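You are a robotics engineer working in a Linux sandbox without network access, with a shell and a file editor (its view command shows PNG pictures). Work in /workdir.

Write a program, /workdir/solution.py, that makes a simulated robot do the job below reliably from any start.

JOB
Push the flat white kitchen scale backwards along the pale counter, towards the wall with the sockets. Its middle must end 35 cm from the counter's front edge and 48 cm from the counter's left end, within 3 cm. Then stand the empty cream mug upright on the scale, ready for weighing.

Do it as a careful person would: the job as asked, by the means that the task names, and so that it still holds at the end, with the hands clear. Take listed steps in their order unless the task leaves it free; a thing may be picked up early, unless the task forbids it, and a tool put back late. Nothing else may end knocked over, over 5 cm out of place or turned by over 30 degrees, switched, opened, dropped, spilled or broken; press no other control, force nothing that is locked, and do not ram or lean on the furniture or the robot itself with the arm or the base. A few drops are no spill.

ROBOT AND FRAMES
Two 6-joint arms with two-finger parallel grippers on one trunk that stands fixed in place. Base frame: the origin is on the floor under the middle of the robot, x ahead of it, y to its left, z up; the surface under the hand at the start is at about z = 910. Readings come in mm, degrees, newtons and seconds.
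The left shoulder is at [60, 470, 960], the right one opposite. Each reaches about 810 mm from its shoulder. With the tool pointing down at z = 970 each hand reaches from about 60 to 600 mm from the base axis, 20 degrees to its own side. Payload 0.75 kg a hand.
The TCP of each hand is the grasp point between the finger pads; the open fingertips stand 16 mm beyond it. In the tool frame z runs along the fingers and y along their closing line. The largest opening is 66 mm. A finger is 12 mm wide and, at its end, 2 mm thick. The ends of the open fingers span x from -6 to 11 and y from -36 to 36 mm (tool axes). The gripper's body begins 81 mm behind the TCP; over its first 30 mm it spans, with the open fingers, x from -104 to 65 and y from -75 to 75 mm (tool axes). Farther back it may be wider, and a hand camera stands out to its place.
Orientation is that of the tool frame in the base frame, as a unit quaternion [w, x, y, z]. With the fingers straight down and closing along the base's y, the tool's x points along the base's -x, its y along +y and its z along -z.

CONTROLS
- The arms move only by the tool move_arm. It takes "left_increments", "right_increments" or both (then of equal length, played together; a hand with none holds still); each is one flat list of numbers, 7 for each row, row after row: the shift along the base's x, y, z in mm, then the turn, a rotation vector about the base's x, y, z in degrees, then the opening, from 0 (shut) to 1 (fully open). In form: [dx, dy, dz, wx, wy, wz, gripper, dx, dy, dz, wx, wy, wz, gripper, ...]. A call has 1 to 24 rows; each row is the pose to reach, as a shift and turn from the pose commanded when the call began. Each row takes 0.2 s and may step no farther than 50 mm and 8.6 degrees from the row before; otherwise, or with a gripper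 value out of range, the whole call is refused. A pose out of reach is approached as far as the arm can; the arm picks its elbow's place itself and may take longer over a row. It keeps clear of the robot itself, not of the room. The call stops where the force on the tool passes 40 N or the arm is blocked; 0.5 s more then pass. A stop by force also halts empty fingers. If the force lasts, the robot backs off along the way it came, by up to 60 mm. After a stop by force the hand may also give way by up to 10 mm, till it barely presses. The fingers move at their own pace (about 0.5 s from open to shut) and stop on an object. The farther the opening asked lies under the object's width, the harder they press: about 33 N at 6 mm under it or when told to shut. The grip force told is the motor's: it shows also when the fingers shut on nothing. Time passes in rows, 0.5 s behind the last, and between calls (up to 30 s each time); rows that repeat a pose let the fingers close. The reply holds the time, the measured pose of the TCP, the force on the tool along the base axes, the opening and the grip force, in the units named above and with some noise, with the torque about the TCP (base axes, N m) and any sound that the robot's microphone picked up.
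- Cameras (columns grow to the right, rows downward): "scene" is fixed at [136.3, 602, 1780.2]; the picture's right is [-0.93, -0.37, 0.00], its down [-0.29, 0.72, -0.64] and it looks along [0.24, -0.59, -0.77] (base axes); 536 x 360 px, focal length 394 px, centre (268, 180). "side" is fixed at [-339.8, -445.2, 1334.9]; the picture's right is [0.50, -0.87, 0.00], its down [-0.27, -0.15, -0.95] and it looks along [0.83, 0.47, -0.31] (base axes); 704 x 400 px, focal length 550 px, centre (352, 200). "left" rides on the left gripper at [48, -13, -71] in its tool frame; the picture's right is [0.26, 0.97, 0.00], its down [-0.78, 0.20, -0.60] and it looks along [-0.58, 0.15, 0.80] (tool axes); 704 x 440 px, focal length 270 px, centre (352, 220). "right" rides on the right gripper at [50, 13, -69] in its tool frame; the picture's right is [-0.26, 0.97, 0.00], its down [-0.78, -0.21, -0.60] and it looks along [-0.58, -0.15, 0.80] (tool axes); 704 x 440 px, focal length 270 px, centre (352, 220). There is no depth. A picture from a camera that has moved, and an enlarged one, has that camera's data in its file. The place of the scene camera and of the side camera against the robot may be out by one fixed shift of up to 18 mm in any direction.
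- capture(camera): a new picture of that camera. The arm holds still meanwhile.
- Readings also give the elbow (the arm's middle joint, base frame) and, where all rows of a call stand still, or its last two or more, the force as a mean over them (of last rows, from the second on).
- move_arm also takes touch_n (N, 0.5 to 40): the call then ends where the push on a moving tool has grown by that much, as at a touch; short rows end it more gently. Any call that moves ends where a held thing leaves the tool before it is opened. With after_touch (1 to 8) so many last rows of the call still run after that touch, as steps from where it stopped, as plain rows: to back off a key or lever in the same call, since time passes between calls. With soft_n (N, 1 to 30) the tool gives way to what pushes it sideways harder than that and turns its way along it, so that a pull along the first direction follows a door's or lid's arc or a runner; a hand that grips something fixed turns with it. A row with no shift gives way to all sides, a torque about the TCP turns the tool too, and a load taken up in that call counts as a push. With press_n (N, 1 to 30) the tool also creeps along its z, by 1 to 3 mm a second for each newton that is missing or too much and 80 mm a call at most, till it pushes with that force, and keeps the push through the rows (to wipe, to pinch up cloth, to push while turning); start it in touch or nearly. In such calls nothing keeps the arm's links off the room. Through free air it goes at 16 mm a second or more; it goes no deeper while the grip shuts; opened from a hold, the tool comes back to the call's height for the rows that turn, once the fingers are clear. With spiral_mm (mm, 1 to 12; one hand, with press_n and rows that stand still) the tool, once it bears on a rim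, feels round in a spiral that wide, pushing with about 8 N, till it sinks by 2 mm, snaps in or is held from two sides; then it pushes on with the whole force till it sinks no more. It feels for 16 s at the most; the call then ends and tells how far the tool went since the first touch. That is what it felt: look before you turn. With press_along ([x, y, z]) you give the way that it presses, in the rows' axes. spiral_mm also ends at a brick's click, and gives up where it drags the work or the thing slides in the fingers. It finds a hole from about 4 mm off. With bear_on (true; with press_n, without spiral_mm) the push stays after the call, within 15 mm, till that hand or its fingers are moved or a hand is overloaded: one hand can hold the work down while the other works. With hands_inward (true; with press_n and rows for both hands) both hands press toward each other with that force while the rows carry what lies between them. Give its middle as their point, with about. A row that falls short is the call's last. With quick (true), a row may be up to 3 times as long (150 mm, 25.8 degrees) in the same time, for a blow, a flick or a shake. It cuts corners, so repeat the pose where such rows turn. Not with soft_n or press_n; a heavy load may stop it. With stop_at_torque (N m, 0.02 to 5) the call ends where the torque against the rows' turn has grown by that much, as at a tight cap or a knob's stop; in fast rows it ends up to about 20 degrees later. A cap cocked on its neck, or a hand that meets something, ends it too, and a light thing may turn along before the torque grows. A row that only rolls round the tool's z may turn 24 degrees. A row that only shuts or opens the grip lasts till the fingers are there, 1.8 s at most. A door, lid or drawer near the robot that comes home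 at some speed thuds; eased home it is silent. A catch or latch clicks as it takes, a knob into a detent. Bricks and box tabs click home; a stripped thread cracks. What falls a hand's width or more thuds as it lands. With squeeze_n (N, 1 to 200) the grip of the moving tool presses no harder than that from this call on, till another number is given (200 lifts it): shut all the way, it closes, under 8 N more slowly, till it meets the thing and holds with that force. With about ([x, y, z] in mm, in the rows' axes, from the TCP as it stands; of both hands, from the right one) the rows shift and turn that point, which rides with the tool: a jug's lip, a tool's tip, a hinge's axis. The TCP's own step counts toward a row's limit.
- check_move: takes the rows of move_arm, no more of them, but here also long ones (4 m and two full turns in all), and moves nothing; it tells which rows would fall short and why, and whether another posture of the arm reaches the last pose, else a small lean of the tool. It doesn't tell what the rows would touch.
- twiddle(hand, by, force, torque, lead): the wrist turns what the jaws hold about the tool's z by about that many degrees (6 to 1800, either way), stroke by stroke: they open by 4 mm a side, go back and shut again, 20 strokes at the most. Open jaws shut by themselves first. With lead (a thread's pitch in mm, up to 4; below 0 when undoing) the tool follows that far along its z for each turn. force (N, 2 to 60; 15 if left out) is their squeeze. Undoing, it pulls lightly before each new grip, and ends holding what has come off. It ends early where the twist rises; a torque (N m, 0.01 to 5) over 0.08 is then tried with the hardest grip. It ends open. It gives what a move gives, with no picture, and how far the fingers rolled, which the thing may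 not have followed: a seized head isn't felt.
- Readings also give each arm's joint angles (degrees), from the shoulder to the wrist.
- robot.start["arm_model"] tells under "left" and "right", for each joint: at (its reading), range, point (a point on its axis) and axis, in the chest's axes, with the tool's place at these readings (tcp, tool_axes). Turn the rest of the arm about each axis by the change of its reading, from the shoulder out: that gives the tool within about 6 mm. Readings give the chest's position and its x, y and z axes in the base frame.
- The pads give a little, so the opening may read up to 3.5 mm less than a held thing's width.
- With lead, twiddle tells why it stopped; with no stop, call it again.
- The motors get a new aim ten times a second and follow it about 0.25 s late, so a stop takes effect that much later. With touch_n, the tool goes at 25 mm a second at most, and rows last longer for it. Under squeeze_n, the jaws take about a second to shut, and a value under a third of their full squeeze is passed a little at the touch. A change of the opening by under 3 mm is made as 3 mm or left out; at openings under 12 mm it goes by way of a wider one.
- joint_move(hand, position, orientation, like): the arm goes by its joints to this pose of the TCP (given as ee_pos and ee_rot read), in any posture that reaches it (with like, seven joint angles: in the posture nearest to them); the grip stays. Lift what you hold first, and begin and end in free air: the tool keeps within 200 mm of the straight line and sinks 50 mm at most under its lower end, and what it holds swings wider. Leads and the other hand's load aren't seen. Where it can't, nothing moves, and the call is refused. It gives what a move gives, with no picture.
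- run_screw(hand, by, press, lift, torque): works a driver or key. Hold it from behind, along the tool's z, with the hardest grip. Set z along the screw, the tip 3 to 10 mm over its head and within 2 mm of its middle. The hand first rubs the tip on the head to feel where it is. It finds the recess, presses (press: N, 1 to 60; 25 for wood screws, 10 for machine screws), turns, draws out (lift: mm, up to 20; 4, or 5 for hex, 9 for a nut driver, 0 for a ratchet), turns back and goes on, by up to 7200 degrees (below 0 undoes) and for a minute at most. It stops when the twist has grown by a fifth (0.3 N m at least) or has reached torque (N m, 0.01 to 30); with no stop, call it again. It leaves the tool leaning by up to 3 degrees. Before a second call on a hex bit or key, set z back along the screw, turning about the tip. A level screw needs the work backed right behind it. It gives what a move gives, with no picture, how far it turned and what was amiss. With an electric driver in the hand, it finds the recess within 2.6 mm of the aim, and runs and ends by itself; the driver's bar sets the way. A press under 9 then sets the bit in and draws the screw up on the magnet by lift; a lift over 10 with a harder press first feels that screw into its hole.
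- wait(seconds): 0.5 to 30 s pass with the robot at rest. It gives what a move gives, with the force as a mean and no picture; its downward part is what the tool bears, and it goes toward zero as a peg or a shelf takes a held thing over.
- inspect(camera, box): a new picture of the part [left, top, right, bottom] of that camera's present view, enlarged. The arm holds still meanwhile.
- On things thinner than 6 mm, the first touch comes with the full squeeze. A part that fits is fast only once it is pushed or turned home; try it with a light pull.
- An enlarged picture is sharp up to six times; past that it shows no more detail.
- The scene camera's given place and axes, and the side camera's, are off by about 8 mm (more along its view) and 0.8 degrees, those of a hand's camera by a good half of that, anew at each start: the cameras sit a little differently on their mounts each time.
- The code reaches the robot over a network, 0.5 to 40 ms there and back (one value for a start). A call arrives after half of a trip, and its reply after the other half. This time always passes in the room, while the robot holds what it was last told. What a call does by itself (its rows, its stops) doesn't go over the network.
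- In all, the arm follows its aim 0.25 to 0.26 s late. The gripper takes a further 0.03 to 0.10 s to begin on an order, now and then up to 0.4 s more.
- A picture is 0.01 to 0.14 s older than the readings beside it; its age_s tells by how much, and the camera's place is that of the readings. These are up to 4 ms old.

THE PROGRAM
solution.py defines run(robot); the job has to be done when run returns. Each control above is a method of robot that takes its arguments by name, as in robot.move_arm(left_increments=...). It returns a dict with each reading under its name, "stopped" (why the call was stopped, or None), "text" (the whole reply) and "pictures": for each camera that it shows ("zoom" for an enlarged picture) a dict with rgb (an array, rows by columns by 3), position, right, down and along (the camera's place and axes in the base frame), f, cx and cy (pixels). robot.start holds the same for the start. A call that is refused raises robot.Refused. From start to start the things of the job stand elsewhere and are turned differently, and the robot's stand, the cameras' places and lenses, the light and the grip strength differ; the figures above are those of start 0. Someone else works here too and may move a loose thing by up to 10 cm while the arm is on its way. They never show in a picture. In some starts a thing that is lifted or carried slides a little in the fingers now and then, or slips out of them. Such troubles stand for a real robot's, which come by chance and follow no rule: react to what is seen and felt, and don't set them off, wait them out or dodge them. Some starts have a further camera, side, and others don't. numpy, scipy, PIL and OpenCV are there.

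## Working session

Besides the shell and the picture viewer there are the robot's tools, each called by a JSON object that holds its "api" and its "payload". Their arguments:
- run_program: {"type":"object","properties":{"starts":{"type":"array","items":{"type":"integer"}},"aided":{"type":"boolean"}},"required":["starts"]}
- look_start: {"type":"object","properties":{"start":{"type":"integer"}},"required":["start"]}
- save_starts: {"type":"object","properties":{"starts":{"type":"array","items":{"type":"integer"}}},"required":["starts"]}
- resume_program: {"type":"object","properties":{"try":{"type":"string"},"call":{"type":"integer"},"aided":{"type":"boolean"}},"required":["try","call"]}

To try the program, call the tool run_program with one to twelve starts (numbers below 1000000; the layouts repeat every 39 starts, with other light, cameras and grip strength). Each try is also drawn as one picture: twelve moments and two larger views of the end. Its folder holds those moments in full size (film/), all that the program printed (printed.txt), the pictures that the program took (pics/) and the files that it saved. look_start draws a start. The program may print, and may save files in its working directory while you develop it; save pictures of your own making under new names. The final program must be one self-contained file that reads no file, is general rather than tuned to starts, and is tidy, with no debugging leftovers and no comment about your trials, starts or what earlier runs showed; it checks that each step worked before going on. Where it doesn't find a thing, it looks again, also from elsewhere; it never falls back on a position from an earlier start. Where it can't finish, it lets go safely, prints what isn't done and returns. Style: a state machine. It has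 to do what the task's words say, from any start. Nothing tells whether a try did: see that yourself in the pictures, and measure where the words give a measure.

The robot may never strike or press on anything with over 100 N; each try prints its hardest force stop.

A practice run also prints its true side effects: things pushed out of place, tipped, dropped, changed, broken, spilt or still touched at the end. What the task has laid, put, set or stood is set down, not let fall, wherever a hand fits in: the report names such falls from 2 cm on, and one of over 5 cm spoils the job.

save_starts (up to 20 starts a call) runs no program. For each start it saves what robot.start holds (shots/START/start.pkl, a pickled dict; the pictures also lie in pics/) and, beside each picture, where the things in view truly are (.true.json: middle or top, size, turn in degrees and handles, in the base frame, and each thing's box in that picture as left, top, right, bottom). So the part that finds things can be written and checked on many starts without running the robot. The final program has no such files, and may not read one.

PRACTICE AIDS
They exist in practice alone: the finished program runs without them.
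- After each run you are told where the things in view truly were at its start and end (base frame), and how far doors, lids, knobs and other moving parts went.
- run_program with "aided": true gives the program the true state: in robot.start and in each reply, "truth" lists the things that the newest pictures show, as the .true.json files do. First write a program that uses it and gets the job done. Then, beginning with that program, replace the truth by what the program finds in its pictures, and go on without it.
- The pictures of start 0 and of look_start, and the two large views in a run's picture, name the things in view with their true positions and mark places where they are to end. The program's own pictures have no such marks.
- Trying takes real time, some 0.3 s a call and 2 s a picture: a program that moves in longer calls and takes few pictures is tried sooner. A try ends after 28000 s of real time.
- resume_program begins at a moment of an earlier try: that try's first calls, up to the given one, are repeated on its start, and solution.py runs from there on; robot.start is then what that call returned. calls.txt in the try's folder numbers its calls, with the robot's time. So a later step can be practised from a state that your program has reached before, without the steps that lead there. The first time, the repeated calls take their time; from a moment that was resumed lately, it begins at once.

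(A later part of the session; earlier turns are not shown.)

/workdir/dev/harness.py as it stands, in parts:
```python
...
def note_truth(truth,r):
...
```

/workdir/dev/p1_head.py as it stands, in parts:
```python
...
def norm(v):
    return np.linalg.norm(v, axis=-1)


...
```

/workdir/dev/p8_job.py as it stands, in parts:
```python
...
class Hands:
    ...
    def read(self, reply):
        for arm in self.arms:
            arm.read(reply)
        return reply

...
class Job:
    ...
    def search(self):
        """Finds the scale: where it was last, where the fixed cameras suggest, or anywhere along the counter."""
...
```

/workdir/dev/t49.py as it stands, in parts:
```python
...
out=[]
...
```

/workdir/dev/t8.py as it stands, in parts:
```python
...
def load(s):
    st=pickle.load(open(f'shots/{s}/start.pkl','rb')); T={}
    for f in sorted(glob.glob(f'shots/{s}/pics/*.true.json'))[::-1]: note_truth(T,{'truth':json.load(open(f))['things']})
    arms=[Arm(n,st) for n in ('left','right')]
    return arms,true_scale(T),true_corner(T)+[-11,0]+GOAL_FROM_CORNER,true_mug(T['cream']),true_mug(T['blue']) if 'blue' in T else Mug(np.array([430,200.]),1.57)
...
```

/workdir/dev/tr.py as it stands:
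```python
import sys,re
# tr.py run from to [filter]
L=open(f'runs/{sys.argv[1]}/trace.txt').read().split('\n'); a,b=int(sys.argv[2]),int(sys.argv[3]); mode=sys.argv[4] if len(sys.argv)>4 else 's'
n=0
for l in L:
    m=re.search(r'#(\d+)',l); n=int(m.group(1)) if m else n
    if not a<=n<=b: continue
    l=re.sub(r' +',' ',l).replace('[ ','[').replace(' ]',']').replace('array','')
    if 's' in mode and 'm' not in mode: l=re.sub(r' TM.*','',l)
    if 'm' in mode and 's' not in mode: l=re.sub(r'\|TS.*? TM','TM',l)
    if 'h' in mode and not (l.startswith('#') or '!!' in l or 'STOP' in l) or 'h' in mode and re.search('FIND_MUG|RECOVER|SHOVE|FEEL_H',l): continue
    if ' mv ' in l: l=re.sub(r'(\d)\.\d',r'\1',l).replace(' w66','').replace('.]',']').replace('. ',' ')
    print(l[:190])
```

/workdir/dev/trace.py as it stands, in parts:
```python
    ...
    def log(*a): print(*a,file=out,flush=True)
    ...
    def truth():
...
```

```bash
cd /workdir && python dev/tr.py 021_start22 0 400 hs | cut -c1-150 | grep -v SURVEY | head -40;  python dev/tr.py 021_start22 225 262 m | grep -v trust | head -70
```

```text
#0 0s SEARCH |TS[422. 79.]0
#8 15s CHOOSE miss[255.2 147.3] others[([475. , 513.1])] lit91 |TS[422. 79.]0 d[-5.3 -2.8]0.3
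#8 15s PUSH left hold54 tilt0 len230 top0 |TS[422. 79.]0 d[-5.3 -2.8]0.3
 !! Setback("the scale isn't before the fingers")
#18 37s CHOOSE miss[163.1 146.] others[([484. , 513.2])] lit70 |TS[512. 80.]-1 d[2. -0.5]-0.4
#18 37s PUSH right hold66 tilt42 len114 top1 |TS[512. 80.]-1 d[2. -0.5]-0.4
#52 88s CHOOSE miss[111.3 93.7] others[([479.5, 513.7])] lit195 |TS[563. 132.]-1 d[-0. -1.6]0.2
#52 88s PUSH right hold60 tilt42 len50 top0 |TS[563. 132.]-1 d[-0. -1.6]0.2
#83 149s CHOOSE miss[84.1 69.8] others[([478. , 510.8])] lit8 |TS[591. 154.]0 d[-2.4 -4.]0.6
#83 149s PUSH right hold54 tilt42 len14 top0 |TS[591. 154.]0 d[-2.4 -4.]0.6
#112 221s CHOOSE miss[82.9 69.1] others[([479.5, 510.7])] lit9 |TS[592. 155.]0 d[-0.1 -3.]0.4
#112 221s PUSH right hold54 tilt42 len14 top0 |TS[592. 155.]0 d[-0.1 -3.]0.4
#141 293s CHOOSE miss[79.3 66.3] others[([479.5, 512.1])] lit83 |TS[595. 158.]0 d[0.7 -3.6]-0.0
#141 293s PUSH right hold60 tilt42 len10 top0 |TS[595. 158.]0 d[0.7 -3.6]-0.0
#172 368s CHOOSE miss[79.7 66.1] others[([478. , 511.6])] lit104 |TS[595. 158.]0 d[0.5 -3.2]-0.1
#172 368s PUSH right hold54 tilt42 len13 top0 |TS[595. 158.]0 d[0.5 -3.2]-0.1
#201 440s CHOOSE miss[76.9 63.4] others[([476.5, 510.7])] lit63 |TS[597. 159.]0 d[-2.1 -5.1]-0.0
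#201 440s PUSH left hold36 tilt42 len96 top0 |TS[597. 159.]0 d[-2.1 -5.1]-0.0
#234 509s CHOOSE miss[-1.7 28.] others[([478. , 512.4])] lit120 |TS[675. 196.]0 d[0.8 -2.8]-0.2
#234 509s PICK_UP left s-1 t39 h-66 turn24 to[664.9 198.1]1023.0 |TS[675. 196.]0 d[0.8 -2.8]-0.2
#242 530s CARRY |TS[675. 196.]0 d[0.8 -2.8]-0.2
 !! Setback('the mug slipped out')
 !! Setback("the cream mug isn't to be seen standing")
 !! Setback("the cream mug isn't to be seen standing")
 !! Setback("the cream mug isn't to be seen standing")
#301 645s END |TS[675. 196.]0 d[1.5 0.4]-0.7
 #225 pic left TM[510.1 387.7] z910.0 t0 d[-2.1 -1.5]2
 drift [-2.4 -5.4]
 #226 mv l at[556 121 929] err[0 1 -2] F[-24 24 -3] 
 #227 pic left TM[510.1 387.7] z910.0 t0 d[-2.1 -1.5]2
 drift [-5.1 -4.1]
 #228 mv l at[577 130 930] err[-0 1 -1] F[-22 19 -3] 
 #229 pic left TM[510.1 387.7] z910.0 t0 d[-2.1 -1.5]2
 drift [-2.7 -0.6]
 #230 mv l at[572 127 956] err[2 4 3] F[-6 6 1] 
 #231 mv l at[551 114 979] err[-0 0 1] F[-0 2 -6] 
#231 501s SURVEY TM[510.1 387.7] z910.0 t0 d[-2.1 -1.5]2
 #234 pic left TM[510.1 387.7] z910.0 t0 d[-2.1 -1.5]2
#234 509s FIND_MUG TM[510.1 387.7] z910.0 t0 d[-0.6 -1.2]2
#234 509s CHOOSE miss[-1.7 28.] others[([478. , 512.4])] lit120 TM[510.1 387.7] z910.0 t0 d[-0.6 -1.2]2
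#234 509s PICK_UP left s-1 t39 h-66 turn24 to[664.9 198.1]1023.0 TM[510.1 387.7] z910.0 t0 d[-0.6 -1.2]2
 #236 mv l at[456 390 1067] err[-5 0 -7] F[0 0 5] 
 #237 mv l at[473 389 1070] err[0 -0 1] F[-14 1 -4] 
 #238 pic left TM[510.1 387.7] z910.0 t0 d[-0.6 -1.2]2
 #239 mv l at[476 380 1037] err[-0 1 -2] F[0 -0 6] 
 #240 pic left TM[510.1 387.7] z910.0 t0 d[1.1 4.9]2
 #241 mv l at[480 373 997] err[-1 -0 -0] F[1 1 6] 
#242 530s CARRY TM[508.2 384.] z909.0 t3 d[4.5 11.1]6
 #243 mv l at[483 373 1010] err[1 -0 -4] F[1 -0 -12] w6 
 #244 mv l at[481 374 1012] err[-0 0 -2] F[18 1 -2] w6 
 #245 pic left TM[508.3 382.3] z920.0 t4 d[4.4 12.8]7
 !! Setback('the mug slipped out')
#246 534s RECOVER TM[544.2 332.] z877.0 t41 d[-5.4 27.1]6
#248 537s FIND_MUG TM[568.8 380.6] z879.0 t89 d[-30. -21.5]47
 #252 pic left TM[568.8 380.6] z879.0 t89 d[-30. -21.5]47
 #254 pic left TM[568.8 380.6] z879.0 t89 d[-30. -21.5]47
 #256 pic left TM[568.8 380.6] z879.0 t89 d[-30. -21.5]47
 #258 pic left TM[568.8 380.6] z879.0 t89 d[-30. -21.5]47
 #260 pic left TM[568.8 380.6] z879.0 t89 d[-30. -21.5]47
```

```bash
cd /workdir && time python dev/t31.py 011 012 013 014 015 016 018 021 2>&1 | cut -c1-170
```

```text
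011_start1   t6 -2:[4,18] 0:[2,18] 1:[2,14]
011_start1   t6 1:[-6,21] 4:[-6,21] 3:[-6,21]
011_start1   t39 1:[15,11] 1:[1,11] -0:[4,8] 0:[0,9] -0:[0,6] 1:[-0,9] 1:[-1,9]
011_start11  t39 6:[4,21] 8:[4,23] 8:[4,20] 10:[4,18] 9:[4,18] 10:[4,19] 10:[4,19]
011_start14  t47 2:[-4,7] 1:[6,5] 1:[6,7] -1:[-4,13] -2:[4,9] -3:[-4,17] -4:[3,10]
011_start17  t45 4:[3,21] 3:[3,15] 4:[1,14] 4:[1,14] 4:[1,12] 5:[0,10] 6:[1,12]
011_start3   t43 -1:[0,11] -0:[-0,11] 1:[0,12] 2:[2,7] 2:[0,8] 3:[-0,9] 4:[-1,11]
012_start10  t6 1:[-2,18] 0:[-2,18] -0:[-2,20] -0:[-2,19]
012_start10  t39 0:[-2,9] -1:[-2,12] -1:[-2,11] -1:[-1,11] -2:[-2,10] -2:[-2,11] -2:[-2,11]
012_start12  t36 4:[0,15] 3:[1,14] 3:[2,10] 4:[0,10] 5:[1,11] 5:[0,14]
012_start13  t6 4:[0,19] 6:[0,19] 5:[0,19]
012_start13  t5 5:[5,14] 2:[5,18] 3:[5,18] 2:[6,19]
012_start13  t40 4:[2,11] 5:[3,12] 7:[3,12] 6:[3,14] 7:[4,14] 8:[2,17]
012_start15  t33 1:[-1,12] -0:[-0,10] 0:[-2,12] 1:[0,13] -1:[-0,11] -1:[0,5] -0:[-2,8]
012_start19  t33 4:[-1,15] 1:[1,14] 1:[-1,12] -0:[0,14] 0:[2,11] 0:[-0,11] 1:[-0,13]
012_start2   t6 3:[3,22] 4:[4,22] 4:[4,21]
012_start2   t37 7:[4,14] 5:[4,11] 6:[3,13] 5:[4,16] 6:[5,12] 5:[4,8] 5:[3,10]
012_start4   t44 5:[5,14] 7:[5,14] 8:[5,19] 10:[6,14] 8:[4,19] 11:[6,14] 10:[5,21] 10:[4,14]
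012_start5   t36 -2:[-2,14] -1:[-2,12] -1:[-2,12] 0:[-0,12] -0:[-3,11] 0:[-2,11] 0:[-3,12]
012_start6   t35 3:[1,13] 16:[11,18] 16:[11,16] 16:[12,18] 15:[10,17] 15:[10,20] 14:[12,12]
012_start7   t39 2:[-2,13] 2:[-1,12] 3:[1,12] 3:[1,11] 2:[0,15] 4:[0,14] 5:[0,12]
012_start8   t16 -1:[-4,10] -2:[-6,18] -1:[-4,15]
012_start8   t38 -2:[-4,18] -2:[-2,20] -2:[-3,20] -1:[-2,18] -2:[-2,17] -1:[-2,21]
012_start9   t33 3:[0,13] 2:[1,15] 6:[3,12] 6:[4,11] 6:[5,11] 6:[3,15]
013_start39  t10 -1:[-4,17] 0:[-2,18] 1:[-2,19] 1:[-2,19] 2:[-2,19] 4:[0,19]
013_start40  t4 26:[16,16] 22:[16,17] 20:[16,18]
013_start40  t6 1:[0,19] 3:[-1,18] 4:[-0,20]
013_start40  t38 15:[8,13] 16:[10,12] 16:[10,13] 17:[10,11] 18:[9,11] 22:[12,13]
013_start43  t41 -2:[16,8] 3:[-6,8] 2:[6,7] 2:[-6,11] 3:[-6,5] 3:[-6,6]
013_start45  t13 5:[-2,13] 2:[-2,13]
013_start45  t37 -2:[-3,15] -3:[-3,13] -2:[-3,16] -2:[-4,10] -2:[-4,12]
013_start46  t39 4:[0,14] 28:[10,17] 13:[7,10] 14:[8,10] 14:[8,11] 14:[8,10]
013_start50  t32 -4:[-6,18] -4:[-6,16] -2:[-6,18] -2:[-6,18] -1:[-6,18]
013_start52  t6 3:[4,13] 3:[4,15]
013_start52  t44 10:[2,11] 11:[6,16] 12:[6,8]
013_start53  t44 9:[-0,4] 7:[4,4] 8:[5,5] 7:[6,6] 6:[20,3] 4:[20,4]
013_start55  t33 5:[-0,17] 5:[-0,20] 8:[2,18] 11:[3,17]
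013_start56  t6 5:[-6,18] 6:[-6,15]
013_start56  t48 -0:[4,20] 4:[6,13] 5:[6,19] 6:[6,13] 6:[-6,13] 6:[5,12] 6:[5,11]
013_start57  t39 1:[-2,16] -0:[0,16] 1:[-2,14] 1:[-2,14] 1:[-2,14]
014_start39  t34 2:[0,11] 3:[0,12] 6:[-6,9] 7:[2,10] 7:[2,13] 8:[1,7]
014_start41  t12 6:[4,5] 4:[4,10]
014_start41  t34 8:[4,11] 8:[6,15] 8:[5,15] 8:[8,14] 7:[8,11]
014_start42  t41 -2:[-2,12] -0:[1,10] 1:[2,9] 3:[-0,10] 4:[0,10] 4:[0,11]
014_start43  t41 -1:[-2,7] 2:[6,5] 1:[-2,10] 2:[-2,11] 2:[-1,9] 3:[-0,7]
014_start44  t35 3:[2,13] 5:[4,15] 5:[4,11] 12:[8,16] 12:[8,14] 12:[8,17]
014_start47  t41 -1:[-1,21] -1:[-1,22] -0:[0,20] -1:[0,21]
014_start48  t33 3:[2,20] 7:[4,23] 6:[4,23] 7:[4,23] 5:[4,23]
014_start50  t38 4:[0,15] 6:[4,13] 8:[4,13] 9:[4,14] 9:[4,13] 9:[3,11]
014_start51  t36 0:[-0,12] 2:[-0,14] 1:[-1,9] 1:[0,9] 2:[-0,9]
014_start52  t6 -4:[1,15] 13:[14,12] 13:[14,14]
014_start52  t5 6:[1,13] -0:[2,18]
014_start52  t43 1:[-2,8] 0:[-0,12] -0:[2,6] 0:[-0,8] -0:[0,7] -1:[-0,8]
014_start56  t48 4:[2,19] 4:[2,19] 10:[6,15] 10:[-6,11] 10:[-6,14] 11:[6,11]
014_start58  t32 -2:[-3,12] -3:[-2,13] -2:[-1,13] -3:[-2,14] -3:[-1,11] -2:[-2,12]
015_start78  t16 -2:[-4,21] -0:[-5,20]
015_start78  t32 -1:[-2,18] -0:[-1,19] -0:[-1,20] -0:[-1,21] -1:[-0,20] -1:[-0,20]
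015_start80  t6 4:[0,21] 6:[0,22]
015_start80  t6 4:[-6,22] 4:[-2,22] 5:[-1,22]
015_start80  t38 -0:[-1,10] 15:[11,10] 14:[8,11]
015_start80  t40 0:[0,7] 0:[0,8] 0:[0,8] -0:[-0,9]
015_start85  t45 8:[3,14] 39:[4,18] 28:[16,13]
015_start85  t44 7:[5,19] 7:[5,17] 7:[6,17] 8:[6,18]
015_start86  t15 -0:[-0,17] -0:[-1,18]
015_start86  t38 -2:[-3,15]
015_start86  t39 0:[-1,17] 2:[-2,17] 2:[-1,15] 2:[-2,17]
015_start90  t20 11:[8,6] 13:[8,6] 11:[8,7]
015_start90  t23 1:[-4,15] 5:[-2,13] 6:[-2,12] 6:[-2,11] 6:[-2,12]
015_start97  t34 1:[-1,12] -0:[0,16] -1:[1,9] -1:[-2,8] -1:[-2,11] -1:[-0,10]
016_start81  t39 1:[0,7] 2:[-0,12] 2:[0,8]
016_start93  t29 -1:[-4,13] -1:[-2,15] -2:[-2,15] -2:[-2,16]
018_start117 t32 0:[-2,17] -0:[-2,19] 1:[-2,19] 2:[-0,18] 3:[-2,20] 4:[-2,19]
018_start118 t6 -0:[6,23] 1:[6,23]
018_start118 t4 8:[6,11] 3:[-6,17]
018_start118 t39 11:[4,13] 10:[3,15] 12:[4,20] 13:[6,10] 12:[4,11] 12:[4,12]
018_start119 t4 8:[-4,22] 3:[-2,23]
018_start119 t35 2:[-1,10] 1:[0,12] 1:[5,9] -0:[0,9] 1:[0,8] -1:[0,8]
018_start120 t41 -4:[-3,11] -0:[0,10] -0:[-0,10] 1:[-1,10] 2:[-0,10] 3:[-0,9]
018_start121 t45 8:[4,11] 9:[4,7] 9:[3,7] 11:[4,12] 10:[2,8] 10:[3,11]
018_start122 t36 -1:[-1,11] 1:[0,10] 2:[6,6] 2:[0,9] 2:[-0,8] 2:[-0,8]
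018_start79  t6 2:[4,19] 1:[2,17]
018_start79  t4 6:[-6,19] 3:[-2,16] 3:[-2,15]
018_start79  t40 7:[2,14] 6:[0,13] 8:[-0,16] 8:[2,13] 7:[2,11] 7:[-1,8]
018_start82  t39 -2:[14,9] -1:[1,7] 0:[12,6] -0:[0,5] -1:[12,8]
018_start89  t39 5:[2,14] 9:[3,10] 9:[4,10] 11:[4,12] 10:[3,11] 11:[4,11]
018_start91  t6 7:[6,15] 2:[4,15] 1:[5,14]
018_start91  t4 5:[4,13] 2:[6,13] 2:[6,14]
018_start91  t40 5:[2,13] 4:[0,12] 3:[2,11] 3:[2,10] 3:[2,10] 3:[2,10]
018_start92  t48 25:[6,7] 22:[6,13] 42:[0,13] 24:[9,11] 33:[-6,8]
018_start95  t48 22:[0,14] 20:[6,15] 30:[7,12] 32:[7,14] 32:[7,12]
021_start100 t35 3:[-1,14] 0:[-2,9] -1:[-1,9] -0:[-2,10]
021_start108 t47 6:[2,22]
021_start108 t46 10:[6,12] 10:[6,13]
021_start108 t48 4:[4,18] 6:[5,18] 6:[4,17] 5:[4,19]
021_start139 t36 8:[2,13] 3:[2,11] 3:[2,7] 3:[1,10]
021_start22  t38 6:[-6,5]
021_start61  t39 5:[4,13] 3:[-6,9] 3:[3,6] 3:[4,6]
021_start69  t47 9:[3,17] 5:[4,19] 5:[4,20] 6:[4,19] 6:[4,16]
real	0m50.486s
user	0m41.954s
sys	0m7.679s
```

```bash
cd /workdir && cat > dev/t62.py <<'E'
exec(open('dev/data.py').read())
first=True
for d in sorted(sum([glob.glob(f'runs/{r}_*') for r in sys.argv[1:]],[])):
    L=pickle.load(open(d+'/log.pkl','rb')); truth={}; n=-1; held=None; out=[]
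    for name,k,r in L:
        if name=='mark': continue
        n+=1; note_truth(truth,r)
        if name!='move_arm': continue
        h='left' if 'left_increments' in k else 'right'
        if k[h+'_increments'][-1]==0 and 'cream' in truth:
            t=truth['cream']
            if first: print(t); first=False
            P=np.array(r[h+'_ee_pos']); c=np.array(t['centre'])
            if held is None: held=(P[2]-c[2]); p0=P; out=[f"#{n} {r['clock']:.0f}s"]; t0=r['clock']; ws=[]
            dz=P[2]-c[2]-held
            ws.append((dz,t['tilt'],r[h+'_width']))
            out.append(f"{r['clock']-t0:.0f}s {norm((P-p0)[:2]):.0f}|{dz:.0f} t{t['tilt']} f{t['foot_top_z'][0]-910:.0f} w{r[h+'_width']:.1f}"+(' STOP' if r['stopped'] else '')+';')
        elif held is not None:
            w=np.array(ws)
            if np.abs(np.diff(w[:,0])).max(initial=0)>8 or w[:,2].min()<1.5 or w[:,1].max()>12: print(d[5:],' '.join(out[:12]))
            held=None
E
python dev/t62.py 011 012 013 014 015 016 018 021 | cut -c1-330
```

```text
{'name': 'mug', 'centre': [395.0, 128.0, 958.0], 'size': [116.0, 78.0, 95.0], 'yaw': -163.0, 'tilt': 1, 'foot_top_z': [909.0, 1006.0], 'handles': [[344.0, 112.0, 965.0]]}
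012_start6 #60 84s 0s 0|0 t0 f0 w6.2; 1s 3|1 t1 f4 w6.2; 2s 2|1 t1 f14 w6.2; 4s 68|10 t7 f6 w5.1; 5s 120|10 t7 f2 w5.1; 7s 173|9 t8 f18 w5.1; 8s 223|8 t8 f19 w5.1; 10s 276|7 t9 f18 w5.1; 11s 328|7 t9 f20 w5.1; 12s 328|6 t8 f16 w5.1; 13s 328|5 t8 f16 w5.1;
013_start40 #27 58s 0s 0|0 t0 f0 w3.6; 2s 1|22 t2 f5 w3.6; 3s 51|23 t2 f8 w3.6; 4s 103|21 t1 f12 w3.6; 6s 152|22 t2 f13 w3.6; 7s 153|22 t0 f0 w3.6; 8s 152|20 t0 f0 w3.6; 9s 152|20 t0 f0 w3.6;
013_start40 #147 234s 0s 0|0 t1 f-1 w7.0; 1s 7|15 t4 f2 w4.7; 2s 4|14 t3 f0 w4.7; 3s 3|14 t3 f0 w4.4; 5s 71|16 t3 f7 w4.4; 6s 139|16 t3 f29 w4.4; 8s 192|16 t3 f32 w4.4; 9s 244|16 t3 f29 w4.4; 10s 297|21 t4 f24 w3.6; 12s 347|30 t9 f16 w3.4; 13s 347|26 t0 f18 w3.4;
013_start46 #93 126s 0s 0|0 t1 f0 w7.9; 2s 5|4 t7 f14 w6.3; 3s 70|22 t13 f-11 w9.4; 5s 136|15 t7 f13 w4.3; 6s 206|15 t7 f36 w4.3; 8s 258|16 t7 f32 w4.3; 9s 309|17 t6 f30 w4.3; 10s 361|18 t6 f28 w4.3; 12s 360|18 t6 f17 w4.3; 13s 360|16 t7 f17 w4.3; 14s 360|16 t7 f17 w4.3;
013_start52 #99 154s 0s 0|0 t0 f0 w4.8; 1s 3|1 t1 f11 w4.8; 2s 49|2 t1 f19 w4.8; 4s 98|12 t8 f0 w4.9; 5s 96|12 t7 f-6 w4.9; 6s 94|11 t6 f-6 w4.9; 7s 94|10 t4 f-4 w4.9; 8s 94|10 t4 f-3 w4.8;
013_start52 #121 198s 0s 0|0 t2 f-2 w8.6; 1s 4|4 t7 f2 w6.5; 2s 2|4 t7 f7 w6.5; 3s 5|3 t7 f7 w6.5; 5s 71|4 t10 f17 w5.9; 6s 126|4 t11 f32 w5.9; 8s 179|53 t0 f0 w0.0 STOP;
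013_start53 #108 164s 0s 0|0 t2 f0 w8.2; 1s 2|1 t10 f6 w4.8; 2s 2|2 t11 f9 w4.8; 4s 64|1 t12 f13 w4.8; 5s 84|-1 t13 f9 w4.8; 6s 118|-2 t14 f28 w4.8; 8s 161|-2 t14 f36 w4.8; 9s 207|-4 t14 f30 w4.8; 11s 252|-5 t14 f29 w4.8; 12s 253|-5 t14 f27 w4.8; 13s 251|-5 t13 f14 w4.8;
014_start52 #22 59s 0s 0|0 t0 f0 w5.1; 2s 3|0 t1 f27 w4.9; 2s 3|0 t2 f21 w4.9; 3s 2|0 t1 f31 w4.9; 5s 53|14 t2 f7 w5.2; 6s 100|15 t2 f17 w4.9; 7s 132|14 t2 f19 w4.9; 8s 134|14 t2 f2 w4.9; 10s 132|14 t1 f-1 w4.9; 11s 131|13 t0 f0 w4.9; 12s 131|13 t0 f0 w4.9;
015_start80 #22 45s 0s 0|0 t0 f0 w4.9; 1s 3|3 t3 f10 w4.6; 3s 51|3 t3 f9 w4.6; 4s 86|22 t4 f-4 w3.8; 5s 86|19 t0 f0 w4.1; 6s 84|16 t0 f0 w3.8; 7s 84|16 t0 f0 w3.8;
015_start80 #171 253s 0s 0|0 t0 f0 w7.6; 1s 3|1 t1 f12 w7.0; 2s 3|2 t1 f18 w7.0; 4s 69|16 t2 f7 w4.1; 6s 138|16 t2 f23 w4.1; 8s 189|47 t0 f0 w0.0 STOP;
015_start85 #151 218s 0s 0|0 t4 f-1 w5.2; 1s 5|0 t4 f4 w4.9; 2s 3|-0 t5 f7 w4.9; 4s 70|25 t10 f-10 w3.4; 5s 144|22 t3 f-3 w3.4; 6s 186|51 t0 f0 w0.0 STOP;
015_start86 #182 260s 0s 0|0 t0 f0 w7.7; 1s 1|0 t0 f15 w7.7; 2s 2|-0 t1 f14 w7.7; 3s 1|-0 t1 f19 w7.7; 5s 71|33 t0 f0 w0.0 STOP;
015_start90 #59 103s 0s 0|0 t2 f-1 w7.6; 2s 3|15 t3 f21 w5.3; 3s 52|15 t3 f13 w5.3; 4s 81|15 t2 f16 w5.3; 6s 114|14 t2 f17 w5.3; 7s 115|14 t2 f4 w5.3; 8s 113|15 t1 f0 w5.3; 10s 112|13 t0 f0 w5.3; 10s 111|14 t0 f0 w5.3;
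018_start92 #103 162s 0s 0|0 t0 f0 w8.2; 1s 3|17 t5 f-4 w5.0; 3s 66|18 t5 f-5 w5.0; 4s 126|30 t13 f1 w3.8; 6s 169|21 t5 f14 w3.4; 7s 214|25 t10 f11 w3.4; 9s 253|19 t6 f13 w3.4; 10s 254|14 t1 f17 w3.4; 11s 254|14 t0 f18 w3.4; 12s 255|14 t0 f18 w3.4; 13s 256|13 t0 f18 w3.4;
018_start95 #59 111s 0s 0|0 t1 f0 w7.4; 1s 2|18 t5 f-4 w4.3; 3s 72|17 t5 f-4 w4.3; 4s 151|21 t9 f8 w3.7; 6s 205|22 t10 f9 w3.4; 7s 262|22 t10 f9 w3.4; 9s 319|22 t11 f8 w3.4; 10s 319|21 t9 f10 w3.4; 11s 321|18 t9 f12 w3.4; 12s 320|17 t9 f13 w3.4; 14s 321|17 t9 f13 w3.4;
021_start108 #53 91s 0s 0|0 t1 f0 w8.6; 1s 3|4 t5 f4 w7.4; 2s 4|3 t5 f13 w7.4; 3s 13|3 t5 f8 w7.4 STOP; 5s 53|48 t0 f0 w0.0 STOP;
021_start22 #242 530s 0s 0|0 t3 f-1 w6.7; 1s 3|4 t3 f9 w6.5; 2s 2|5 t4 f10 w6.2; 4s 77|49 t41 f-33 w0.0 STOP;
```

```bash
cd /workdir && cat dev/t43.py; cat dev/ed.py; grep -n "COUNTER_FRONT\|BACK_X\|CARRY_GAP" dev/p[1-8]_*.py | cut -c1-170; nproc; cat dev/hack_drop.py
```

```text
exec(open('dev/t8.py').read().split("if __name__")[0])
def true_clear(P,G):
    "distance of points from the true furnishing"
    x,y,z=P[...,0],P[...,1]-G[1],P[...,2]
    def cyl(cx,cy,r,z0,z1): return np.hypot(np.maximum(np.hypot(x-cx,y-cy)-r,0),np.maximum(np.maximum(z-z1,z0-z),0))
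    def box(lo,hi): return norm(np.maximum(np.maximum(np.array(lo)-np.stack([x,y,z],-1),np.stack([x,y,z],-1)-hi),0))
    return dict(pot=np.minimum.reduce([cyl(683,-330,118,910,1130),box([540,-355,940],[570,-305,985]),box([643,-480,1060],[723,-180,1095])]).min(),
       kettle=np.minimum.reduce([cyl(670,318,90,910,1130),box([561,251,940],[600,285,956]),box([655,177,950],[685,260,1120])]).min(),
       spoon=box([358,-390,910],[382,-252,922]).min())
def spoon(G): return grid(np.arange(357,384,3.),G[1]+np.arange(-300,-250,3.)).reshape(-1,2)
def free_scale(S,G,mugs):
    P=at_height(S.outward(np.concatenate([scale_outline(96),np.linspace([-110,-85],[110,-85],20),np.linspace([-110,85],[110,85],20)])),915)
    return S.xy[0]>345 and S.xy[0]<650 and min(true_clear(P,G).values())>3 and Room(G,mugs).mug_clearance(P)>3
def free_mug(M,S,G,B):
    P=carried_points(M.xy[None],np.array([M.rim]),np.array([M.yaw]))[0]
    return M.xy[0]>295 and from_scale(S,M.xy)>42 and from_scale(S,P[:,:2]).min()>2 and B.distance(P).min()>3 and min(true_clear(P,G).values())>3
def episode(arms,S,G,M,B,rnd,load=False,slip=False):
    out='';pushes=0; bad=''; t=time.time()
    for it in range(12):
        miss=norm(G-S.xy)
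        if miss<=11+1.5*pushes or pushes>=9: break
        p=plan_placing(arms,Room(G,(B,),None,spoon(G)),S,M)
        if p is None: out+=' NONE'; break
        if isinstance(p,Carry): M=Mug(p.target.xy,M.yaw+p.turn); out+=' clear'; continue
        c=true_clear(placed(p.arm.hull(),*p.poses(S)),G)
        for k,v in c.items():
            if v<6: bad+=f' {k}{v:.0f}'
        h=np.degrees(p.hold.yaw); out+=f' {p.arm.name[0]}{h:.0f}t{np.degrees(p.tilt):.0f}L{p.length:.0f}'
        veer=rad(rnd.normal(-3.3,2.5)) if p.arm.name=='right' and 10<h<80 else rad(rnd.normal(0,1.5))
        flat=abs(h)<1 or abs(h)>80
        S=Place(S.xy+(p.length+rnd.normal(-1,4))*direction(S.yaw+p.hold.way+(rad(rnd.normal(1,2)) if flat else veer))+[0,3*flat],S.yaw+(rad(1) if flat else veer*p.length/82)); pushes+=1
    miss=norm(G-S.xy)
    if miss>22: bad+=f' MISS{G-S.xy}'
    if load:
        for it in range(4):
            c=plan_loading(arms,Room(G,(B,)),S,M)
            if not c: bad+=f' NOCARRY{M.xy-[0,G[1]]}{np.degrees(M.yaw):.0f}'; break
            out+=f' {c.pinch.arm.name[0].upper()}{np.degrees(c.pinch.tilt):.0f}'
            xy,rims,hd=c.way(M,S); cc=true_clear(placed(c.pinch.arm.hull(),*c.pinch.pose(xy,rims,hd)),G)
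            for k,v in cc.items():
                if v<6: bad+=f' m{k}{v:.0f}'
            if slip:
                k=rnd.integers(len(xy)//3,len(xy)); at=xy[k]+rnd.normal(0,12,2); on=(np.abs(S.inward(at))<SCALE_HALF-3).all()
                while not on and from_scale(S,at)<40: at=at+3*unit(at-S.xy)
                M=Mug(at,M.yaw+hd[k]-hd[0]+rnd.normal(0,.3),(SCALE_Z if on else COUNTER_Z)+MUG_HEIGHT); slip=False; out+=' slip'
                if on_scale(M,S): break
                continue
            if c.target.rim>1010: break
            M=Mug(c.target.xy,M.yaw+c.turn)
        else: bad+=' LOOP'
    return out+f' ={miss:.0f} {time.time()-t:.0f}s',bad
if __name__=='__main__':
    mode,N,seed=sys.argv[1],int(sys.argv[2]),int(sys.argv[3]); rnd=np.random.default_rng(seed); nb=n=0
    for s in range(20):
        arms,S0,G,M0,B=load(s)
        for i in range(N):
            S,M=S0,M0
            for _ in range(100):
                d=rnd.uniform(55,100)*direction(rnd.uniform(0,7))
                if mode=='scale':
                    S=Place(S0.xy+d,rad(rnd.normal(0,4)))
                    if free_scale(S,G,(M,B)): break
                elif mode=='mug':
                    M=Mug(M0.xy+d,M0.yaw+rnd.normal(0,.2))
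                    if free_mug(M,S,G,B): break
                else: break
            out,bad=episode(arms,S,G,M,B,rnd,mode!='scale',mode=='slip'); n+=1; nb+=bool(bad)
            print('BAD' if bad else 'ok ',s,f'G{G[1]:.0f} S{(S.xy-[0,G[1]]).round()}{np.degrees(S.yaw):.0f}',out,bad,flush=True)
    print('TOTAL',nb,n)
def sub(f,a,b):
    f='/workdir/dev/'+f
    s=open(f).read(); assert s.count(a)==1,(f,a,s.count(a)); open(f,'w').write(s.replace(a,b))
def between(f,a,b,new):
    f='/workdir/dev/'+f
    s=open(f).read(); i=s.index(a); j=s.index(b,i) if b else len(s); open(f,'w').write(s[:i]+new+s[j:])
dev/p1_head.py:21:COUNTER_FRONT = 275.0
dev/p2_view.py:102:    cells = at_height(grid(COUNTER_FRONT + np.arange(0, 400, 4.0), view.position[1] + span(300, 4)), COUNTER_Z)
dev/p5_mug.py:29:    return view.without(mug_body(mug)).tones(points[points[:, 0] > COUNTER_FRONT + 15])
dev/p5_mug.py:146:    seen = view.sees(cells) & (cells[..., 0] > COUNTER_FRONT + 35)
dev/p7_plan.py:5:BACK_X, LANE_HALF_WIDTH, LANE_FLARE = FREE_AIR_X + 30, 175.0, 90.0
dev/p7_plan.py:22:        ahead = BACK_X - points[..., 0]
dev/p7_plan.py:101:    poses = arm.lookouts(np.concatenate([needed, wanted]).mean(0), [COUNTER_FRONT + 25, middle - 200, 1200],
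dev/p7_plan.py:102:                         [COUNTER_FRONT + 140, middle + 200, 1460])
dev/p7_plan.py:203:        push.on_top = tips[:, 0].max() < COUNTER_FRONT + 22 or room.litter_clearance(tips) < 25
dev/p7_plan.py:258:CARRY_GAP, LEAST_SPARE = 17.0, 22.0
dev/p7_plan.py:301:        return xy, below + CARRY_GAP + MUG_HEIGHT, self.heading + self.turn * along / marks[-1]
dev/p7_plan.py:318:    for higher in ((positions + CARRY_GAP * UP, axes), pinch.clear_of(positions, axes)):
dev/p7_plan.py:349:        for via in np.array([midway, [min(mug.xy[0], COUNTER_FRONT + 175), end[1] + 50],
dev/p7_plan.py:350:                             [COUNTER_FRONT + 55, midway[1]]]):
dev/p7_plan.py:371:    spots = grid(COUNTER_FRONT + np.array([70, 125, 180]), room.goal[1] + np.arange(-150, 401, 50)).reshape(-1, 2)
dev/p8_job.py:182:        return np.array([COUNTER_FRONT, nearest + (0, 100, 200, 50, -100)[attempt % 5]])
dev/p8_job.py:185:        middle = np.array([COUNTER_FRONT + 230, view.position[1]])
dev/p8_job.py:201:        middle = np.array([COUNTER_FRONT + 190, 0.0])
dev/p8_job.py:243:        spots += [np.array([COUNTER_FRONT + 130, self.goal[1] + y]) for y in (250, 80, 380, -100)] + [self.scale.xy]
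dev/p8_job.py:393:        if arm.solve(*pinch.pose(self.mug.xy, self.mug.rim + CARRY_GAP, carry.heading))[1] < LEAST_SPARE - 6:
2
_carry=Job.carry
def carry(self):
    if getattr(self,'dropped',0) or self.plan.target.rim<1010: return _carry(self)
    self.dropped=1
    hands, pinch, arm = self.hands, self.pinch, self.pinch.arm
    xy, rims, headings = self.plan.way(self.mug, self.scale)
    hands.settle(arm, *pinch.pose(xy[0], rims[0], headings[0]), 8.0)
    out=-45+int(abs(hands.robot.start['left_ee_pos'][0])*10)%90
    t=np.linspace(0,len(xy)-1,400); P=np.stack([np.interp(t,np.arange(len(xy)),c) for c in (*xy.T,rims,headings)],-1)
    signed=from_scale(self.scale,P[:,:2])+np.minimum((np.abs(self.scale.inward(P[:,:2]))-SCALE_HALF).max(1),0)
    k=np.flatnonzero(signed>out)[-1]; P=P[np.linspace(0,k,2+int(t[k])).astype(int)]
    path=arm.solve(*pinch.pose(P[:,:2],P[:,2],P[:,3]))[0]
    hands.move(arm, lambda: path[np.argmin(norm(path - arm.joints)):])
    self.mug=replace(self.mug,xy=P[-1,:2]); print('drop at',out)
    hands.grip(arm,20.0); hands.robot.wait(seconds=1)
    raise Setback('dropped on purpose')
Job.carry=carry
```

```bash
cd /workdir && python dev/tr.py 021_start22 18 83 s | grep -v "trust" | cut -c1-120 | awk 'NR<=110' | grep -A60 SHOVE | grep -v "pic left\|FIND_MUG" | head -80
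```

```text
#32 61s SHOVE |TS[512. 80.]-1 d[-5.4 6.5]-0.4
 #33 mv r at[389 -20 975] err[-0 1 1] F[12 17 -0] 
 #34 pic right |TS[512. 80.]-1 d[-5.4 6.5]-0.4
 drift [-4.4 -8.8]
 #35 mv r at[396 -19 948] err[-0 0 3] F[1 2 6] 
 #36 pic right |TS[512. 80.]-1 d[-9.3 -1.4]-0.4
 drift [-3.6 -2.5]
 #37 mv r at[403 -13 935] err[1 0 1] F[-11 -11 1] 
 #38 mv r at[412 -4 930] err[-0 -0 -1] F[-12 -12 0] 
 #39 pic right |TS[512. 80.]-1 d[-12.5 -3.6]-0.4
 drift [-1.8 -3.]
 #40 mv r at[429 17 928] err[-1 0 -3] F[-15 -17 -0] 
 #41 pic right |TS[524. 90.]-2 d[-6.1 6.9]0.6
 drift [-7.2 -11.9]
 #42 mv r at[450 37 928] err[-0 -0 -2] F[-18 -18 -2] 
 #43 pic right |TS[544. 111.]-1 d[-6.7 7.5]-0.4
 drift [-6.1 -13.9]
 #44 mv r at[470 57 928] err[0 -1 -3] F[-19 -22 -3] 
 #45 pic right |TS[563. 131.]-1 d[-6.7 8.6]-0.4
 drift None
 #46 mv r at[462 52 950] err[0 0 -2] F[17 20 -2] 
 #47 mv r at[448 38 980] err[0 -0 1] F[16 19 -1] 
#47 75s SURVEY |TS[563. 132.]-1 d[-6.7 7.6]-0.4
#52 88s CHOOSE miss[111.3 93.7] others[([479.5, 513.7])] lit195 |TS[563. 132.]-1 d[-0. -1.6]0.2
#52 88s PUSH right hold60 tilt42 len50 top0 |TS[563. 132.]-1 d[-0. -1.6]0.2
 #54 mv l at[267 476 1135] err[-2 -3 -4] F[-2 -0 1] 
 #55 mv r at[449 -22 1060] err[0 0 -13] F[-13 -14 -5] 
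 #56 mv r at[451 -22 1059] err[1 -0 -4] F[16 17 5] 
 #57 pic right |TS[563. 132.]-1 d[-0. -1.6]0.2
 #58 mv r at[445 22 974] err[-0 0 1] F[-0 -1 5] 
 #59 pic right |TS[563. 132.]-1 d[0.7 -3.9]0.2
 drift [-6.7 5.7]
#59 119s FEEL_HEIGHT |TS[563. 132.]-1 d[-5.4 1.3]0.2
 #60 mv r at[448 37 953] err[-0 1 2] F[-13 -16 0] 
 #61 pic right |TS[563. 132.]-1 d[-5.4 1.3]0.2
 drift [-2.1 1.6]
 #62 mv r at[449 34 937] err[0 -1 -1] F[2 4 5] 
 #63 mv r at[447 36 932] err[-1 0 0] F[3 3 5] 
 #64 mv r at[448 37 931] err[-0 1 7] F[0 1 10] w65 
 #65 mv r at[448 37 931] err[-0 0 -0] F[-10 -12 1] 
 #66 mv r at[449 36 957] err[0 0 -1] F[-1 -0 -9] 
#66 126s SHOVE |TS[563. 132.]-1 d[-7.3 2.7]0.2
 #67 mv r at[437 29 971] err[-0 0 -1] F[17 19 0] 
 #68 pic right |TS[563. 132.]-1 d[-7.3 2.7]0.2
 drift [-2.6 -4.9]
 #69 mv r at[447 34 950] err[1 -0 5] F[-13 -14 0] 
 #70 pic right |TS[563. 132.]-1 d[-9.6 -1.7]0.2
 drift [-3.2 -3.4]
 #71 mv r at[451 38 933] err[-0 -1 -0] F[-13 -15 1] 
 #72 mv r at[461 49 930] err[-0 -0 -1] F[-16 -17 -1] 
 #73 pic right |TS[563. 132.]-1 d[-12.5 -4.7]0.2
 drift [-4.4 -5.8]
 #74 mv r at[477 67 929] err[-2 0 -1] F[-21 -23 -2] 
 #75 pic right |TS[572. 138.]-1 d[-4.4 5.6]0.2
 drift [-10.2 -12.9]
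 #76 mv r at[498 82 927] err[0 -1 -3] F[-24 -28 -3] 
 #77 pic right |TS[591. 154.]0 d[-4.9 7.3]-0.8
 drift None
 #78 mv r at[491 76 948] err[0 -0 -4] F[23 25 -0] 
 #79 mv r at[475 64 980] err[-0 1 1] F[19 21 -0] 
#79 137s SURVEY |TS[591. 154.]0 d[-4.9 7.3]-0.8
#83 149s CHOOSE miss[84.1 69.8] others[([478. , 510.8])] lit8 |TS[591. 154.]0 d[-2.4 -4.]0.6
#83 149s PUSH right hold54 tilt42 len14 top0 |TS[591. 154.]0 d[-2.4 -4.]0.6
```

```bash
cd /workdir && cat > dev/t63.py <<'E'
import re,glob,sys,numpy as np
rows=[]
num=lambda s: np.array([float(x) for x in s.split()])
for d in sorted(sum([glob.glob(f'runs/{r}_*') for r in sys.argv[1:]],[])):
    st=None
    for l in open(d+'/trace.txt'):
        m=re.search(r'PUSH (\w+) hold(-?\d+) tilt(\d+) len(\d+)',l)
        if m: info=m.groups()
        if ' SHOVE' in l: st=num(re.search(r'TS\[(.*?)\]',l).group(1)); dr=[]
        elif st is not None and 'drift' in l: dr.append(None if 'None' in l else num(re.search(r'\[(.*?)\]',l).group(1)))
        elif st is not None and l.startswith('#'):
            if 'SURVEY' in l and len(dr)>3:
                en=num(re.search(r'TS\[(.*?)\]',l).group(1)); h=np.radians(float(info[1])); w=(en-st)/max(np.linalg.norm(en-st),1e-6)
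                if np.linalg.norm(en-st)<15: w=np.array([np.cos(h),np.sin(h)])
                rows.append((d[5:],info,float(info[3])-np.linalg.norm(en-st),[None if x is None else round(-x@w) for x in dr[2:]]))
            st=None
A=np.array([(r[2],r[3][-1],r[3][0],float(r[1][2])) for r in rows if r[3][-1] is not None and abs(r[2])<25])
print(len(rows),len(A),'short mean/sd',A[:,0].mean(),A[:,0].std(),'| minus last',(A[:,0]-A[:,1]).mean(),(A[:,0]-A[:,1]).std(),'| minus (last-first)',(A[:,0]-A[:,1]+A[:,2]).mean(),(A[:,0]-A[:,1]+A[:,2]).std())
for t in range(0,43,6):
    B=A[A[:,3]==t]
    if len(B): print(t,len(B),B[:,0].mean().round(1),B[:,0].std().round(1),(B[:,0]-B[:,1]).mean().round(1),(B[:,0]-B[:,1]).std().round(1))
for r in rows:
    if r[3][-1] is None or abs(r[2])>=12: print(r[0],*r[1],round(r[2]),r[3])
E
python dev/t63.py 013 014 015 016 018 021
```

```text
105 102 short mean/sd 3.1207527937709494 5.836978444747955 | minus last 1.208988087888596 3.0078580150352177 | minus (last-first) 1.2482037741631062 3.3432584410040294
0 6 7.5 9.2 2.7 4.1
6 3 19.2 1.0 6.2 0.6
12 2 17.1 0.6 5.1 0.6
18 63 1.2 2.5 0.5 2.4
24 6 0.4 4.4 -0.6 3.3
30 8 -1.3 3.1 1.0 2.9
36 3 9.6 3.0 2.2 1.5
42 11 7.8 4.8 2.9 3.2
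014_start52 right 0 18 134 52 [1, 1, 1, 1]
015_start90 right -90 0 21 18 [-1, 12]
015_start90 right -90 0 20 16 [1, 11]
015_start90 right -90 0 22 16 [1, 8]
015_start90 right -90 6 23 20 [0, 14]
015_start90 right -90 6 24 20 [0, 13]
015_start90 right -90 6 26 18 [2, 12]
015_start90 right -90 12 24 18 [0, 12]
015_start90 right -90 12 27 17 [0, 12]
021_start139 right 66 42 69 13 [3, 14, 13, 5]
021_start22 right 66 42 114 41 [3, 14, 14, None]
021_start22 right 60 42 50 14 [7, 16, None]
021_start22 right 54 42 14 13 [4, 13]
021_start61 left 42 36 73 12 [2, 6, 7, 8]
```

```bash
cd /workdir && cat dev/t8.py | head -30; ls shots | tr '\n' ' '
```

```text
exec(open('dev/data.py').read())
def load(s):
    st=pickle.load(open(f'shots/{s}/start.pkl','rb')); T={}
    for f in sorted(glob.glob(f'shots/{s}/pics/*.true.json'))[::-1]: note_truth(T,{'truth':json.load(open(f))['things']})
    arms=[Arm(n,st) for n in ('left','right')]
    return arms,true_scale(T),true_corner(T)+[-11,0]+GOAL_FROM_CORNER,true_mug(T['cream']),true_mug(T['blue']) if 'blue' in T else Mug(np.array([430,200.]),1.57)
if __name__=='__main__':
  for s in range(20):
    arms,S,G,M,B=load(s); out=f'{s} {G-S.xy}'; t=time.time()
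    for i in range(3):
        if norm(G-S.xy)<14: break
        p=plan_push(arms,Room(G,(M,B)),S)
        if p is None: out+=' NONE'; break
        cl=Room(G,(M,B)).clearance(placed(p.arm.hull(),*p.pose(S,np.linspace(-22,norm(p.shift),10)))).min()
        out+=f' | {p.arm.name[0]} h{np.degrees(p.hold.yaw):.0f} t{np.degrees(p.tilt):.0f} {np.round(p.shift)} c{cl:.0f}'; S=Place(S.xy+p.shift,S.yaw)
    t1=time.time(); c=plan_loading(arms,Room(G,(B,)),Place(G),M)
    out+=' || '+(f'{c.pinch.arm.name[0]} s{c.pinch.side} t{np.degrees(c.pinch.tilt):.0f} h{np.degrees(c.heading):.0f} turn{np.degrees(c.turn):.0f} off{norm(c.target.xy-G):.0f} sp{c.pinch.arm.solve(*c.pinch.pose(M.xy,M.rim+17,c.heading))[1]:.0f},{c.pinch.arm.solve(*c.pinch.pose(c.target.xy,c.target.rim+17,c.heading+c.turn))[1]:.0f} G{G[1]:.0f} {c.cost:.1f}' if c else 'NONE')
    print(out,round(t1-t,1),round(time.time()-t1,1))
0 1 10 11 12 13 14 15 16 17 18 19 2 3 4 5 6 7 8 9 
```

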